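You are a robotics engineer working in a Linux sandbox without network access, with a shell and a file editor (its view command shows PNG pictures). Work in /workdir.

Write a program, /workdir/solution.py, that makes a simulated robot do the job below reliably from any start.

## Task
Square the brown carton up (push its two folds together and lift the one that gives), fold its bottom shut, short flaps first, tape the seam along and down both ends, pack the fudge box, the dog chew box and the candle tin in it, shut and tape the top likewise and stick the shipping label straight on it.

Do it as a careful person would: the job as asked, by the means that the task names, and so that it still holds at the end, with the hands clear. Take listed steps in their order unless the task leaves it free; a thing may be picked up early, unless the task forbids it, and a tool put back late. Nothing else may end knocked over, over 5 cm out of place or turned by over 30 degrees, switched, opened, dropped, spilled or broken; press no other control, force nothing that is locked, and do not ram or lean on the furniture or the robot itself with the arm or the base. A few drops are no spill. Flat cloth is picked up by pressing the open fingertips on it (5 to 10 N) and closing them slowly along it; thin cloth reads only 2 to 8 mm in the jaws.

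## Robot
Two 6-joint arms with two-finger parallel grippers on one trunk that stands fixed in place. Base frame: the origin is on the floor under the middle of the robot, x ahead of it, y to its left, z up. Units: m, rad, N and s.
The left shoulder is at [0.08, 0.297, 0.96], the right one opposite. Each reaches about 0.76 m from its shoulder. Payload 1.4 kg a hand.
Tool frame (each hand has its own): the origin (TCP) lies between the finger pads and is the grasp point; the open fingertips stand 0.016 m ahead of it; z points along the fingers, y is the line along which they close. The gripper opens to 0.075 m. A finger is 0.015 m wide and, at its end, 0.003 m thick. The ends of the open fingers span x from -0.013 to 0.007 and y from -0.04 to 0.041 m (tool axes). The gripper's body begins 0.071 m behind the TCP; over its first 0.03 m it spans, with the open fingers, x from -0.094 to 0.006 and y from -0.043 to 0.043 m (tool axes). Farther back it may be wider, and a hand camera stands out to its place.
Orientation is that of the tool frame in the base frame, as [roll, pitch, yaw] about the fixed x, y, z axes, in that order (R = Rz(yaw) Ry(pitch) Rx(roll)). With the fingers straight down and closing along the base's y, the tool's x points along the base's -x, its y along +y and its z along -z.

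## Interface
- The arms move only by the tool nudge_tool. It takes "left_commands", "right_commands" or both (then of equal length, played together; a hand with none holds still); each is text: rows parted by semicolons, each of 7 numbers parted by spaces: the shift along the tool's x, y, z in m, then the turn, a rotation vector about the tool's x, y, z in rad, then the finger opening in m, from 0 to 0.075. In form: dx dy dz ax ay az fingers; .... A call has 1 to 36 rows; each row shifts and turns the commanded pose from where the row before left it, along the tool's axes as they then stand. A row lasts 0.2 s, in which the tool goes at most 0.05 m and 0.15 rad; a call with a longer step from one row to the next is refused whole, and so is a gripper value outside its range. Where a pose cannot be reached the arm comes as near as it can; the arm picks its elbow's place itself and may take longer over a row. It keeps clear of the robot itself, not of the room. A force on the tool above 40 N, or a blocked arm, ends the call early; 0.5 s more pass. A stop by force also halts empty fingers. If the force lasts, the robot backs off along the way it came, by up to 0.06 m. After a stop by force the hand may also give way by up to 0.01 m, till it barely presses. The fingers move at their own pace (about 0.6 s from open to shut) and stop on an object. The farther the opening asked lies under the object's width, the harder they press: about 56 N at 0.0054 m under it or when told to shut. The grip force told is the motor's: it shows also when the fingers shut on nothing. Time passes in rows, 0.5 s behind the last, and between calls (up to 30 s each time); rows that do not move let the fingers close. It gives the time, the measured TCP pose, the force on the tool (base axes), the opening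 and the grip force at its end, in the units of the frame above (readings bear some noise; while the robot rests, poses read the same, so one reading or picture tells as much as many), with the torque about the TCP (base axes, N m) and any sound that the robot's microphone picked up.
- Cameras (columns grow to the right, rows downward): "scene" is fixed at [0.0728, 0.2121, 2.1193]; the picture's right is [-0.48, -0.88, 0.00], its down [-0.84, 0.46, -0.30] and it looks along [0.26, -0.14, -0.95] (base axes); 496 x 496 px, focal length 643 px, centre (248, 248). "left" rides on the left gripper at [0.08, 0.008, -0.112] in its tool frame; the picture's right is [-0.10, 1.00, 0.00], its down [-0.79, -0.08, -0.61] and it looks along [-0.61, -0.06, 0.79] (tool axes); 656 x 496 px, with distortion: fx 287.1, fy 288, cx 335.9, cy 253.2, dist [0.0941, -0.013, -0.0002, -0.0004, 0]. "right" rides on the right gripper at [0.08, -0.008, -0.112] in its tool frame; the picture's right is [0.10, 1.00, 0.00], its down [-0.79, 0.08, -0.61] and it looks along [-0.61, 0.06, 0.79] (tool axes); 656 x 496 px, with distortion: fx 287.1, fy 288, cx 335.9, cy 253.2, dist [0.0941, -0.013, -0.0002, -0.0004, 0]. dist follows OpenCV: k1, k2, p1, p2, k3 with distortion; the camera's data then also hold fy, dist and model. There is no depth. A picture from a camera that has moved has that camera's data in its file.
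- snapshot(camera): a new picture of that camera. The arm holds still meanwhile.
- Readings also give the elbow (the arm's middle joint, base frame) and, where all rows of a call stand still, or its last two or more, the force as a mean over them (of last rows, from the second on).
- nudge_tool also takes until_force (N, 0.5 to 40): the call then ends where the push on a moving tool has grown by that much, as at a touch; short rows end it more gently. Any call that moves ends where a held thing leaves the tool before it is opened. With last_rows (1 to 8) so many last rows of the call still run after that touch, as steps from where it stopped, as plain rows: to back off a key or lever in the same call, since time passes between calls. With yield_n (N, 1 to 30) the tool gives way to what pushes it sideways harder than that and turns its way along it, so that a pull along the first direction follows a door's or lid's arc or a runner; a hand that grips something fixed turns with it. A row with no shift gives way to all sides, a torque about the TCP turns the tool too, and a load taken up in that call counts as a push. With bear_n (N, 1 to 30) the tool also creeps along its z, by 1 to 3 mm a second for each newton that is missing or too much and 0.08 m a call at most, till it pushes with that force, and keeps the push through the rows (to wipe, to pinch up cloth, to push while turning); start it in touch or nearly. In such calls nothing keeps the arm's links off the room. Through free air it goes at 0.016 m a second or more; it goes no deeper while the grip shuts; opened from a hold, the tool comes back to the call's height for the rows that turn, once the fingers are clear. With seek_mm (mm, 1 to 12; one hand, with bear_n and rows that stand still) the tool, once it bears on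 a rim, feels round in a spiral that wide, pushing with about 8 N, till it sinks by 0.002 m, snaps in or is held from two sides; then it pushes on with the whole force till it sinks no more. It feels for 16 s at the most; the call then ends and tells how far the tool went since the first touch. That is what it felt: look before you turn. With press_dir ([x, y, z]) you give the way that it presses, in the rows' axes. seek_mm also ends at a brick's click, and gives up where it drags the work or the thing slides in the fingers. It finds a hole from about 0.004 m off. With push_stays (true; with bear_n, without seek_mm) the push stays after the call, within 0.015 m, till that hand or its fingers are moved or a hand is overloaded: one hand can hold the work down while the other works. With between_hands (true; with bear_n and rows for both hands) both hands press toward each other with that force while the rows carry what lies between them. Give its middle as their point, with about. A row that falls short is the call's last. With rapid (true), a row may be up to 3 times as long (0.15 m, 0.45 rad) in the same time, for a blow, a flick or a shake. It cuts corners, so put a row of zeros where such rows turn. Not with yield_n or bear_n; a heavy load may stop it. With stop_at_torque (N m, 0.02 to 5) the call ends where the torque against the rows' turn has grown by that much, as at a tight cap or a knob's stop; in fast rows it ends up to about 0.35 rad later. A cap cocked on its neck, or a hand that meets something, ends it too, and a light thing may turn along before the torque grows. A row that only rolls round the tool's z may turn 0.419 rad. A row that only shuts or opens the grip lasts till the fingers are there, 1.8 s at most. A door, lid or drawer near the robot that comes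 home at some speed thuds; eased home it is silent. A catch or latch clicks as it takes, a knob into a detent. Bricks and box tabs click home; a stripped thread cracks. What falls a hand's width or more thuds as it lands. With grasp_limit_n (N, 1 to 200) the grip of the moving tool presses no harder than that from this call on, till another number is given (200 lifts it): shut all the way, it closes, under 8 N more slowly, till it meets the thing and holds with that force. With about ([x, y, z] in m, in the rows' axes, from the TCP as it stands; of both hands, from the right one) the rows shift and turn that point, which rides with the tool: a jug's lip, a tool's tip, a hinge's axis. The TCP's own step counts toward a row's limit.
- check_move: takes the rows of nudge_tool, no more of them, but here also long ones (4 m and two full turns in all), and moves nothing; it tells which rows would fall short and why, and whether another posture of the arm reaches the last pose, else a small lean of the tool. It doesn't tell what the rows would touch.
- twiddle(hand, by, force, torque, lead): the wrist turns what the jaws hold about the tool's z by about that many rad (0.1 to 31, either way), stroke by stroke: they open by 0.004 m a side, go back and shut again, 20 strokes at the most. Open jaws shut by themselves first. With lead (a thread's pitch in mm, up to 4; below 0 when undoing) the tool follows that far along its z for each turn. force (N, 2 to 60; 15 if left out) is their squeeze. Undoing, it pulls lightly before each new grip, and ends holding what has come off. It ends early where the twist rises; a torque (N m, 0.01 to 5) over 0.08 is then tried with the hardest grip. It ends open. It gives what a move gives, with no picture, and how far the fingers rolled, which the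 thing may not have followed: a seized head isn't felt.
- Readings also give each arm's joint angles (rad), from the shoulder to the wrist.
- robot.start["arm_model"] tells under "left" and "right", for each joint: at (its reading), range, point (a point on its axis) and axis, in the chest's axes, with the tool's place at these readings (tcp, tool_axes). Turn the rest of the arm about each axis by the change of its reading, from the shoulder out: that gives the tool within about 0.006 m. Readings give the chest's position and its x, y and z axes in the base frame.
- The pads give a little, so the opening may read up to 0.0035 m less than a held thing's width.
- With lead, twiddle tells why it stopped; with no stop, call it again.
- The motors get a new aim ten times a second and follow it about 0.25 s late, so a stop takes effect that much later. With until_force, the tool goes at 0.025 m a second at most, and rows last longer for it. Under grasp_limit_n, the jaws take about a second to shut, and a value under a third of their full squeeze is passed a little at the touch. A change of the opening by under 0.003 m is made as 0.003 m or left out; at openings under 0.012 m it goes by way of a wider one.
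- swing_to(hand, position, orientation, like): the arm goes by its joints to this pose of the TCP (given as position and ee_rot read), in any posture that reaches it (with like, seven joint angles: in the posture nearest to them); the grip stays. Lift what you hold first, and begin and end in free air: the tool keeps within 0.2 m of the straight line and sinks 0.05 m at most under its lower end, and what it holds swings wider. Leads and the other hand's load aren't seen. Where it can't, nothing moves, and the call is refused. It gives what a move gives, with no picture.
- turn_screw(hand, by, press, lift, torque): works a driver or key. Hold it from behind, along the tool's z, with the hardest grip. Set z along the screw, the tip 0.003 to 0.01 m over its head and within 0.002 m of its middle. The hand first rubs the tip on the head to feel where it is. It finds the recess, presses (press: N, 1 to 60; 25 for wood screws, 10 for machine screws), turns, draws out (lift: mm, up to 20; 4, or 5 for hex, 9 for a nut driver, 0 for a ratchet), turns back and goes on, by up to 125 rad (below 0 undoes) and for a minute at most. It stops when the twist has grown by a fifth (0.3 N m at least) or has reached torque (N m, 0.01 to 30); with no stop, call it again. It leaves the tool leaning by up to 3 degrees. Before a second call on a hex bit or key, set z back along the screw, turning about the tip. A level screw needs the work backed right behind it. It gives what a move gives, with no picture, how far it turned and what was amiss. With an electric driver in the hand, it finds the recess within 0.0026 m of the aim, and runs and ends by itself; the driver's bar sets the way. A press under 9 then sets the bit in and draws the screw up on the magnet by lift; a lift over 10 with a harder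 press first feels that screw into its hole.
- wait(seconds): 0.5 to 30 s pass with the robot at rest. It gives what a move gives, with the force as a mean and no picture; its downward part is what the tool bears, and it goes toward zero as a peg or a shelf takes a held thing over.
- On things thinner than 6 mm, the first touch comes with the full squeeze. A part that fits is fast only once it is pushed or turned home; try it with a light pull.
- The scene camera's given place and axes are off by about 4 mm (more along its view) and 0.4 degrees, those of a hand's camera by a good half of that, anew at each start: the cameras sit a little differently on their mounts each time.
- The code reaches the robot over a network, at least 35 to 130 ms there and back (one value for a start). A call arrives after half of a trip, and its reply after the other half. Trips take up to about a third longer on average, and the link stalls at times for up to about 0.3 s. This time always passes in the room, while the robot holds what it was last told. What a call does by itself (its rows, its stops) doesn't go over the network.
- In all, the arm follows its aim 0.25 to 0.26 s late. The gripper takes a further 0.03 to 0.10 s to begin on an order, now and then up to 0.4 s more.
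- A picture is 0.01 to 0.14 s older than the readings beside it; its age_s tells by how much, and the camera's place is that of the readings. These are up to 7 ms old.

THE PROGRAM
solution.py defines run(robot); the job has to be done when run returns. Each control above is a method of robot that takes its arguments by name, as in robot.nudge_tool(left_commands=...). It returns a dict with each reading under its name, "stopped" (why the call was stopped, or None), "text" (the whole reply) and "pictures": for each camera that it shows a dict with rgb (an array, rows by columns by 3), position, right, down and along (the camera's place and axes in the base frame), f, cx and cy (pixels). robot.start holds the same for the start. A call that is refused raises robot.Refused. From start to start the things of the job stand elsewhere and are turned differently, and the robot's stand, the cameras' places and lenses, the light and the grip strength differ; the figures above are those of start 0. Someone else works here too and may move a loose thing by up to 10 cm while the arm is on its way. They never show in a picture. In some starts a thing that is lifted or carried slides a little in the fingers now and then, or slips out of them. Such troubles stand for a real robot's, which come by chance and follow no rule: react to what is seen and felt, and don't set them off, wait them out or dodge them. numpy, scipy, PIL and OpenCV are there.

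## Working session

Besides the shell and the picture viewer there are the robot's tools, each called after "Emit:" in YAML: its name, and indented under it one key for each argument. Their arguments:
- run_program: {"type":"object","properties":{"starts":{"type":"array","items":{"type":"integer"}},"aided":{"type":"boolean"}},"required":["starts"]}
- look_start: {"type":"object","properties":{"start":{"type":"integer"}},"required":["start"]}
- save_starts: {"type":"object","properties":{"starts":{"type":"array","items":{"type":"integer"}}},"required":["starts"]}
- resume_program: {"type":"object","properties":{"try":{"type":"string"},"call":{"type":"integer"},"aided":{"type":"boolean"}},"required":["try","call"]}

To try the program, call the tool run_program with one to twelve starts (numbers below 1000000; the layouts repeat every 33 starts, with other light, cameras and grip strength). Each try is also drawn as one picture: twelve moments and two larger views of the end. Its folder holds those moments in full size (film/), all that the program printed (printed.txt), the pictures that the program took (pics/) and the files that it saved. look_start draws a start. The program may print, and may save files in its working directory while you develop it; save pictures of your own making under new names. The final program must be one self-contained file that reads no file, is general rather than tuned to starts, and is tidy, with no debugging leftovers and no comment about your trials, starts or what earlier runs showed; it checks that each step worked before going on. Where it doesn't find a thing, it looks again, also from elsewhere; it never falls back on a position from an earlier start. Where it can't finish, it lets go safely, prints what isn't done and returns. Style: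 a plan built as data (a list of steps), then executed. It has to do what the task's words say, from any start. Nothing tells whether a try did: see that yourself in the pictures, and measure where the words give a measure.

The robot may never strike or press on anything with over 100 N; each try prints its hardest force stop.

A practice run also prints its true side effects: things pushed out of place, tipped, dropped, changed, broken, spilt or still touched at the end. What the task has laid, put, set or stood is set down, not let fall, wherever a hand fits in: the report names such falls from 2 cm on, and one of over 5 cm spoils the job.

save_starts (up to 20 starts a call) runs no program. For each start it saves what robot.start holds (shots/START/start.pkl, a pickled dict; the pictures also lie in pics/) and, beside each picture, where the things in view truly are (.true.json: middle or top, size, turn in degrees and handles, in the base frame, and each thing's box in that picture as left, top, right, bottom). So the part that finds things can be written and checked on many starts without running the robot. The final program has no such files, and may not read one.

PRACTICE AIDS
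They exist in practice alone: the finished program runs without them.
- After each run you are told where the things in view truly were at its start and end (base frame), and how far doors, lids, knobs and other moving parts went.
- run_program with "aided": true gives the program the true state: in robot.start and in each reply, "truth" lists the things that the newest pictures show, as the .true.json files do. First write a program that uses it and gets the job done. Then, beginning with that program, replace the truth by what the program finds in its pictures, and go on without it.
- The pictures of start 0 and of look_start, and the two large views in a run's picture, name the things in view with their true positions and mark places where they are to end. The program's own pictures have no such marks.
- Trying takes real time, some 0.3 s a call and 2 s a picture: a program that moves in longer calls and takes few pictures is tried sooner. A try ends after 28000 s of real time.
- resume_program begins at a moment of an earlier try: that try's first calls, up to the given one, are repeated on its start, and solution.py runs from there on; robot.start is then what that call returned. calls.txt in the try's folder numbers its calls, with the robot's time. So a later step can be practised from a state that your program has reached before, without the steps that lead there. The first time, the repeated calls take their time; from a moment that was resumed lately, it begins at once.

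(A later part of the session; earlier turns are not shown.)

```bash
cd /workdir && ls && wc -l src/*.py && cat dev/mk.sh && ls dev
```

```text
L
__pycache__
dev
pics
runs
shots
solution.py
src
src_087
src_093
src_101
src_105
start0
v
  220 src/a_kin.py
  139 src/b_rig.py
  344 src/c_see.py
  202 src/d_bench.py
  314 src/e_carton.py
  308 src/f_goods.py
  193 src/g_tape.py
   77 src/h_plan.py
 1797 total
#!/bin/bash
# mk.sh final | mk.sh RUN|- FIRST LAST "[verbose steps]" [extra.py]
cd /workdir
python3 - "$@" <<'P'
import sys,glob,re,pickle
src=''
for f in sorted(glob.glob('src/*.py')):
    t=re.sub(r'^from \w+ import \*\n\s*','',open(f).read()); src+=('\n\n' if src else '')+t
a=sys.argv[1:]
if a[0]!='final':
    src+='\nRESUME,FIRST,LAST,VERBOSE=%r,%s,%s,%s\n'%(None if a[0]=='-' else a[0],a[1],a[2],a[3] if len(a)>3 else '[]')+open('dev/wrap.py').read()
    if len(a)>4: src+=open(a[4]).read()
    if a[0]!='-':
        d=sorted(glob.glob('runs/%s*'%a[0]))[0]; print(d[5:],'call',pickle.load(open(d+'/ck.pkl','rb'))[int(a[1])-1]['n'])
open('solution.py','w').write(src); compile(src,'s','exec'); print(src.count('\n'),'lines')
P
_main.py
bat.sh
build.sh
dbg.py
e1.py
e10.py
e11.py
e12.py
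e13.py
e14.py
e15.py
e16.py
e17.py
e18.py
e2.py
e3.py
e4.py
e5.py
e6.py
e7.py
e8.py
e9.py
ed.py
geo.py
go.sh
kin.py
last.sh
lib.py
log.txt
mk.sh
mock.py
mont.py
p1.py
p1_053.py
rig.py
seg.sh
summ.py
t0.py
t1.py
t10.py
t11.py
t12.py
t13.py
t14.py
t15.py
t15lib.py
t16.py
t17.py
t18.py
t2.py
t20.py
t21.py
t22.py
t23.py
t24.py
t25.py
t26.py
t27.py
t28.py
t29.py
t3.py
t30.py
t31.py
t32.py
t33.py
t34.py
t35.py
t36.py
t37.py
t38.py
t39.py
t4.py
t40.py
t41.py
t42.py
t43.py
t44.py
t5.py
t50.py
t51.py
t52.py
t53.py
t54.py
t55.py
t56.py
t57.py
t58.py
t6.py
t60.py
t61.py
t62.py
t63.py
t64.py
t65.py
t66.py
t7.py
t8.py
t9.py
vis0.py
wrap.py
x_drop.py
x_sq.py
```

```bash
cd /workdir && cat src/e_carton.py
```

```text
from d_bench import *

# ---------------------------------------------------------------- handling the carton

TAPING_HEADING = 55


def in_step(*moments):
    """Turns a sequence of {hand: pose} into a path for each hand."""
    return {hand: [moment[hand] for moment in moments] for hand in moments[0]}


def raised(moment, height):
    return {hand: shifted(T, UP * height) for hand, T in moment.items()}


def work_spot(board, purpose):
    """Where on this board both arms reach the carton well: x, y, heading."""
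    if purpose == "squaring":
        return np.array([min(0.483, board[0] + 0.075), min(-0.11, board[1] - 0.02), 0])
    x, y, heading, overhang = {"folding": (0.43, -0.06, 0, 0.09), "taping": (0.43, -0.11, TAPING_HEADING, 0.09),
                               "turning": (0.44, -0.09, 10, 0.1), "packing": (0.41, -0.06, 6, 0.13)}[purpose]
    return np.array([np.clip(x, board[0] - overhang, board[0] + 0.015), y, heading])


def under_wall(flat):
    """The place of the flat carton's lower long wall."""
    return flat + 0.085 * level(flat[2] + 90)


def stop_finger(y, z, lean):
    """The left fingertips as a stop for the left fold."""
    return tip([-0.005, y, z], [0.35, -sin(lean), -cos(lean)], x=-X)


def fold_finger(span, angle):
    """The right fingertips at the right fold, this far from the left fold and this steeply above it."""
    lean = 15 - 0.4 * angle
    return tip([0, 0.12 - span * cos(angle), span * sin(angle) - 0.002], [0.15, sin(lean), -cos(lean)], x=-X)


def corner_finger(walls):
    """The right fingertips at the upper right corner of the lying carton."""
    return tip([0, -0.125 - 0.17 * cos(walls), 0.17 * sin(walls) - 0.008], [0.2, 0, -1], x=-X)


def drag(bench, target):
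    """Slides the flat carton to a place under the fingertips of both hands."""
    rig, start = bench.rig, bench.carton
    middle = (start[2] + target[2]) / 2

    def hands(share, force, height=0.0):
        x = start + share * (target - start)
        spots = {h: frame(x, 0.011 + height)[:3, 3] + SIDE[h] * 0.1 * level(90 + x[2] - middle) for h in HANDS}
        return {h: rig.pushing(h, tip(spots[h], dipped(level(-SIDE[h] * 50), 58), x=-UP), -UP * force) for h in HANDS}
    bench.travel({h: 0 for h in HANDS}, **hands(0, 0, 0.05))
    rig.move(step=0.012, rest=1, **in_step(hands(0, 0), hands(0, 7)))
    rig.move(step=0.012, turn=4, rest=2, **in_step(*[hands(share, 7) for share in np.linspace(0, 1, 7)]))
    rig.move(step=0.02, **in_step(hands(1, 0), hands(1, 0, 0.08)))
    bench.carton = target


def square_up(bench):
    """Pushes the two folds together, lifts the right one and bends the walls over till they stay."""
    rig = bench.rig
    if bench.shape is lying:
        return
    for _ in range(4):
        C, seen = frame(under_wall(bench.carton)), bench.carton
        down = {"left": C @ stop_finger(0.13, -0.002, 38), "right": C @ fold_finger(0.43, 0)}
        bench.travel({h: 0 for h in HANDS}, **raised(down, 0.09))
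        bench.find_carton(here=True)
        if np.linalg.norm((bench.carton - seen) * [1, 1, 0.003]) < 0.01:
            break
    C, spot = frame(under_wall(bench.carton)), work_spot(bench.board, "squaring") + UP * bench.carton[2]
    down = {"left": C @ stop_finger(0.13, -0.002, 38), "right": C @ fold_finger(0.43, 0)}
    rig.move(step=0.02, jaws={h: 0 for h in HANDS}, **in_step(raised(down, 0.04), down))
    rig.move(step=0.008, left=C @ stop_finger(0.105, -0.002, 38), right=C @ fold_finger(0.39, 0))
    rig.move(step=0.015, right=[C @ fold_finger(0.39, angle) for angle in (4, 15, 25, 30)])
    for span in (0.37, 0.35, 0.34, *np.arange(0.33, 0.23, -0.005)):
        rig.move(step=0.025, right=C @ fold_finger(span, min(35, 56 - 75 * span)))
        if span < 0.29 and rig.lag("right") < 0.05:
            break
    else:
        raise Trouble("the folds do not give")
    rig.move(step=0.01, left=C @ stop_finger(0.117, 0.012, 38))
    rig.move(step=0.01, left=frame(spot) @ stop_finger(0.117, 0.012, 38), right=frame(spot) @ fold_finger(0.28, 35))
    bench.shape, bench.carton = lying, np.r_[spot, 88]
    overbend(bench, 10)


def overbend(bench, seconds):
    """Holds the walls bent past square for a while, lets them spring back and measures them."""
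    rig, C = bench.rig, frame(bench.carton)
    rig.move(step=0.01, turn=3.5, left=C @ stop_finger(0.117, 0.009, 55), right=C @ corner_finger(95))
    rig.move(step=0.01, right=[C @ corner_finger(walls) for walls in (110, 120, 128)])
    rig.wait(seconds)
    back = [corner_finger(walls) for walls in (115, 100, 85, 75)] + [shifted(corner_finger(70), [0, -0.05, 0.03])]
    rig.move(step=0.015, right=[C @ T for T in back])
    rig.move(left=C @ stop_finger(0.167, 0.09, 55))
    bench.find_carton()


def true_up(bench):
    """Bends the walls over again as long as they rest short of square."""
    for _ in range(3):
        if bench.carton[3] > 84:
            break
        C, walls = frame(bench.carton), bench.carton[3]
        bench.travel({h: 0 for h in HANDS}, left=C @ stop_finger(0.16, 0.07, 55),
                     right=C @ shifted(corner_finger(walls), [0, -0.04, 0]))
        bench.rig.move(step=0.015, left=C @ stop_finger(0.125, 0.009, 55))
        bench.carton[3] = 88
        overbend(bench, min(0.7 * (89 - walls), 14))
    if bench.carton[3] <= 84:
        raise Trouble("the walls spring back too far")


def stand_up(bench):
    """Takes the lying carton by its upper flap and stands it on its far end."""
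    if bench.shape is not lying:
        return
    rig, C, walls = bench.rig, frame(bench.carton), bench.carton[3]
    flap = np.array([-0.108, -0.17 * cos(walls), 0.17 * sin(walls)])
    spot = work_spot(bench.board, "folding")

    def hand(point, pitch):
        return pose(point, rot(Y, pitch) @ axes(level(20), y=-UP))

    def hanging(tilt, height=0.0):
        return frame(spot) @ hand([-0.077, -0.02, height] + rot(Y, tilt) @ [-0.243, 0, 0.17], 76)
    bench.travel({"right": 0.06}, left=PARKED["left"], right=C @ hand(flap + [-0.075, -0.08, 0.06], 45))
    rig.move(step=0.025, rest=1, right=[C @ hand(flap + [-0.06, -0.02, 0.022], 35), C @ hand(flap + UP * 0.005, 25)])
    rig.move(step=0.006, rest=1, jaws={"right": 0.025}, right=C @ hand(flap + [0.002, 0.003, 0.022], 25))
    rig.move(step=0.018, rest=1, jaws={"right": 0}, right=C @ hand(flap + [0.02, 0.02, 0.09], 25))
    bench.check_grip("right", 0.001, 0.007, "the flap")
    bench.way_back = [{"right": C @ hand(flap + [0.01, 0.01, 0.04], 25)}]
    rig.move(step=0.02, turn=5, rest=2, right=[C @ hand(flap + [0.02, 0.04, 0.14], 45), hanging(65, 0.025)])
    bench.shape, bench.carton, bench.way_back = Standing(INVERTED), np.r_[spot, 88, 0, 0, 0, 0], [{"right": hanging(90)}]
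    rig.move(step=0.015, rest=2, right=[hanging(tilt) for tilt in range(65, 91, 5)])
    bench.way_back = []
    rig.grip(right=0.04)
    rig.move(right=[shifted(hanging(90), d) for d in ([-0.01, -0.02, 0.06], [-0.07, -0.2, 0.08])])
    bench.find_carton()


def fold_short_flaps(bench):
    """Folds both short flaps in at once, each with one finger's pad, so that their pushes cancel."""
    rig, C = bench.rig, frame(bench.carton, bench.shape.hinge - 0.0035)

    def hands(angle, lead, away=0.0):
        poses = {}
        for hand in HANDS:
            outward = Y * SIDE[hand]
            along, out = flap_axes(outward, angle)
            pad = outward * (0.122 + away) + 0.066 * along - lead * out - 0.015 * X
            poses[hand] = C @ tip(pad + 0.0225 * dipped(-outward, 52 - 90), dipped(-outward, 52), x=-X)
        return poses
    bench.travel({h: 0.045 for h in HANDS}, **raised(hands(0, -0.035), 0.05))
    rig.move(rest=1, **hands(0, -0.018))
    for angles in ((0, 10, 20, 30, 45), (60, 75, 90, 105)):
        rig.move(step=0.012, rest=1, **in_step(*[hands(angle, min(0.022, angle / 1000)) for angle in angles]))
    jammed = max(map(rig.lag, HANDS)) > 0.05
    rig.move(step=0.02, **in_step(hands(100, 0), hands(80, 0), raised(hands(40, 0, 0.05), 0.04)))
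    if not jammed:
        bench.carton[[4, 6]] = 60
    bench.find_carton(steps=(0.01, 0.01, 4, 6, 0, 0, 0, 0))
    if jammed or abs(bench.carton[3] - 90) > 8:
        raise Trouble("the short flaps jam")


def fold_long_flaps(bench):
    """Holds the short flaps down, and creases the long ones over them by their side edges."""
    rig, C = bench.rig, frame(bench.carton, bench.shape.hinge)

    def pinch(hand, angle, lean, height, inset):
        side = SIDE[hand]
        along, _ = flap_axes(-side * X, angle)
        point = -side * 0.087 * X + side * (0.12 - inset) * Y + height * along
        return C @ tip(point, -side * Y * cos(lean) - along * sin(lean), x=-side * along)

    def easiest(hand, leans):
        return max(leans, key=lambda lean: rig.ease(hand, *[pinch(hand, a, lean, 0.06, 0.033) for a in (10, 45, 82)]))
    near_lean, far_lean = easiest("left", (-15, -5, 5, 15)), easiest("right", (20, 28, 36, 45))

    def low(angle, height, force=0.0, inset=0.058):
        return rig.pushing("left", pinch("left", angle, 18, height, inset), -UP * force)

    def near(angle, inset=0.033, rise=0.0):
        return shifted(pinch("left", angle, near_lean, 0.056, inset), UP * rise)

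    def far(angle, inset=0.033, rise=0.0):
        return shifted(pinch("right", angle, far_lean, 0.06, inset), UP * rise)

    def holder(y, z, x=0.028):
        return C @ tip([x, -y, z], dipped(Y, 48), x=-Y)
    now = np.clip(bench.carton[5], -15, 20)
    bench.travel({"left": 0.04, "right": 0}, left=shifted(low(now, 0.05, inset=-0.04), UP * 0.06), right=holder(0.09, 0.15))
    rig.move(rest=1, left=[low(now, 0.05, inset=-0.04), low(now, 0.05, inset=0.05)],
             right=[holder(0.07, 0.08), holder(0.065, 0.045)])
    rig.move(step=0.012, rest=1, jaws={"left": 0.015}, left=low(max(now, 0), 0.002, 2.5), right=holder(0.06, -0.012))
    if max(rig.fingertips(hand)[2] for hand in HANDS) > C[2, 3] + 0.016:
        raise Trouble("the short flaps do not go down")
    rig.grip(left=0)
    bench.way_back = [{"left": low(0, 0.002)},
                      {"right": [holder(0.07, 0.09), holder(-0.05, 0.07), holder(-0.055, -0.022)], "jaws": {"right": 0}},
                      {"left": low(0, 0.05), "jaws": {"left": 0.015}}]
    bench.check_grip("left", 0.001, 0.007, "the near flap")
    rig.move(turn=4.6, rest=1, left=[low(angle, 0.002, 3.5) for angle in (15, 30, 46)])
    if rig.lag("left") > 0.035:
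        raise Trouble("the near flap jams")
    rig.move(rest=1, jaws={"right": 0.045},
             right=[holder(0.08, 0.05), holder(0.17, 0.09, 0.07), far(3, -0.04, 0.02), far(3)])
    rig.grip(right=0)
    bench.check_grip("right", 0.001, 0.007, "the far flap")
    rig.move(turn=5.2, right=[far(angle, rise=-0.008) for angle in (12, 22, 34, 48, 64, 84)],
             left=[low(angle, 0.002, 3) for angle in (46, 45, 39, 32, 28, 26)])
    bench.way_back = []
    rig.move(turn=5.7, jaws={"left": 0.02}, left=low(22, 0.005), right=far(62))
    rig.move(step=0.02, rest=1, jaws={"left": 0.04}, left=[low(20, 0.03, inset=0.035), near(18)], right=[far(54), far(50)])
    rig.grip(left=0)
    bench.check_grip("left", 0.001, 0.007, "the near flap")
    rig.move(turn=5.2, rest=1, left=[near(angle, rise=-0.006) for angle in (28, 46, 64, 84)])
    rig.move(turn=5.7, jaws={h: 0.012 for h in HANDS}, left=near(50), right=far(48))
    rig.move(jaws={h: 0.02 for h in HANDS}, left=[near(46, -0.03), near(30, -0.06, 0.08)],
             right=[far(46, -0.03), far(30, -0.06, 0.08)])
    bench.carton[4:] = 86, 38, 86, 38
    bench.find_carton(steps=(0.01, 0.01, 4, 0, 0, 0, 0, 0))


def press_long_flaps(bench):
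    """Presses both long flaps flat, so that they stay low enough for one hand to hold them."""
    rig, C = bench.rig, frame(bench.carton, bench.shape.hinge)

    def hands(angle, force=0.0, away=0.0):
        poses = {}
        for hand in HANDS:
            side = SIDE[hand]
            along, out = flap_axes(-side * X, angle)
            T = C @ tip(side * np.array([-0.087, 0.045, 0]) + 0.062 * along + (0.003 + away) * out,
                        dipped(-side * Y, 50), x=side * Y)
            poses[hand] = rig.pushing(hand, T, -C[:3, :3] @ out * force)
        return poses
    bench.travel({h: 0 for h in HANDS}, **raised(hands(35, away=0.025), 0.06))
    rig.move(**hands(35, away=0.02))
    rig.move(step=0.012, rest=2, **in_step(hands(40), hands(55, 2), hands(70, 5), hands(85, 9), hands(98, 12)))
    flat = max(rig.fingertips(hand)[2] for hand in HANDS) < C[2, 3] + 0.012
    rig.move(step=0.02, **in_step(hands(90), hands(70), hands(50, away=0.005), raised(hands(45, away=0.015), 0.04)))
    bench.carton[[5, 7]] = 50
    bench.find_carton(steps=(0.01, 0.01, 4, 0, 0, 0, 0, 0))
    if not flat:
        raise Trouble("the long flaps do not go flat")


def slide(bench, purpose):
    """Takes two opposite corners between the open fingers and slides the carton to its work spot."""
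    rig, target = bench.rig, work_spot(bench.board, purpose)
    height, squeeze = (0.125, 2.5) if bench.shape.hinge == INVERTED else (0.072, 6)
    for _ in range(3):
        start = bench.carton[:3].copy()
        if np.linalg.norm((start - target) * [1, 1, 0.003]) < 0.025:
            return

        def hands(share, clearance, force):
            x, poses = start + share * (target - start), {}
            C = frame(x, height)
            for hand in HANDS:
                corner = SIDE[hand] * np.array([HALF_WIDTH, HALF_LENGTH, 0])
                facing = level(max(-125, -102 - x[2]) if hand == "left" else min(55, 92 - x[2]))
                point = corner + unit(corner) * clearance - SIDE[hand] * 0.03 * np.abs(np.cross(UP, facing))
                T = C @ tip(point - 0.005 * facing, dipped(facing, 46), x=-UP)
                poses[hand] = rig.pushing(hand, T, -C[:3, :3] @ unit(corner) * force)
            return poses
        bench.travel({h: 0.06 for h in HANDS}, **raised(hands(0, 0.07, 0), 0.13))
        rig.move(**hands(0, 0.045, 0))
        rig.move(step=0.015, rest=1, **in_step(hands(0, 0, 0), hands(0, 0, squeeze)))
        rig.move(step=0.015, turn=4.6, rest=2, **in_step(*[hands(share, 0, squeeze) for share in (0.25, 0.5, 0.75, 1)]))
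        bench.carton[:3] = target
        rig.move(step=0.02, **in_step(hands(1, 0, 0), hands(1, 0.04, 0), raised(hands(1, 0.05, 0), 0.13)))
        bench.find_carton()
    raise Trouble("the carton does not go to its place")


def turn_over(bench):
    """Lifts the carton between both hands, rolls it over with the left wrist and sets it down."""
    if bench.shape.hinge == UPRIGHT:
        return
    rig, spot = bench.rig, work_spot(bench.board, "packing")
    start, aloft, end = np.r_[bench.carton[:3], 0.119], np.array([0.44, -0.08, 13, 0.252]), np.r_[spot, 0.07]
    up = np.array([0, 0, 0, 1])

    def hands(x, roll, pitch, force=10.0, clearance=0.0):
        C = frame(x, x[3])
        R = rot(X, pitch) @ rot(Y, roll) @ axes(-Y, x=-UP)
        upper = 0.024 * (pitch > 0) * UP
        spots = {"left": Y * (0.124 + clearance) + upper, "right": -Y * (0.126 + clearance)}
        poses = {"left": C @ tip(spots["left"] - rot(X, pitch) @ upper, R[:, 2], x=R[:, 0]),
                 "right": tip(carried(C, spots["right"]), dipped(level(88), 30 + 8 * (pitch >= 30)), x=-X)}
        return {h: rig.braced(h, T, (carried(C, spots[h]), force * (SIDE[h] * C[:3, 1] - 0.055 * UP)))
                for h, T in poses.items()}
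    bench.travel({"left": 0.045, "right": 0}, **hands(start + 0.13 * up, -90, 30, 0, 0.06))
    rig.move(**hands(start, -90, 15, 0, 0.03))
    rig.move(step=0.012, rest=1, **in_step(hands(start, -90, 15, 0), hands(start, -90, 15)))
    bench.way_back = [hands(start, -90, 15)]
    rig.move(step=0.01, rest=1, **hands(start + 0.03 * up, -90, 12))
    rig.move(step=0.015, turn=4.6, rest=1, **in_step(hands((start + aloft) / 2 + 0.02 * up, -90, 5), hands(aloft, -90, 0)))
    rig.move(turn=6.9, rest=1, **in_step(*[hands(aloft, roll, 0) for roll in range(-60, 91, 30)]))
    bench.shape, bench.carton, bench.way_back = Standing(UPRIGHT), np.r_[spot, 90, 0, 0, 0, 0], [hands(end, 90, 30)]
    rig.move(step=0.02, turn=4.6, rest=1, **in_step(hands(aloft - [0, 0, 3, 0.06], 90, 15), hands(end + 0.03 * up, 90, 30)))
    rig.move(step=0.008, rest=1, **hands(end - 0.008 * up, 90, 30))
    bench.way_back = []
    rig.move(step=0.02, **in_step(hands(end, 90, 30, 0), hands(end + 0.01 * up, 90, 30, 0, 0.03),
                                  hands(end + 0.2 * up, 90, 30, 0, 0.07)))
    bench.find_carton()
```

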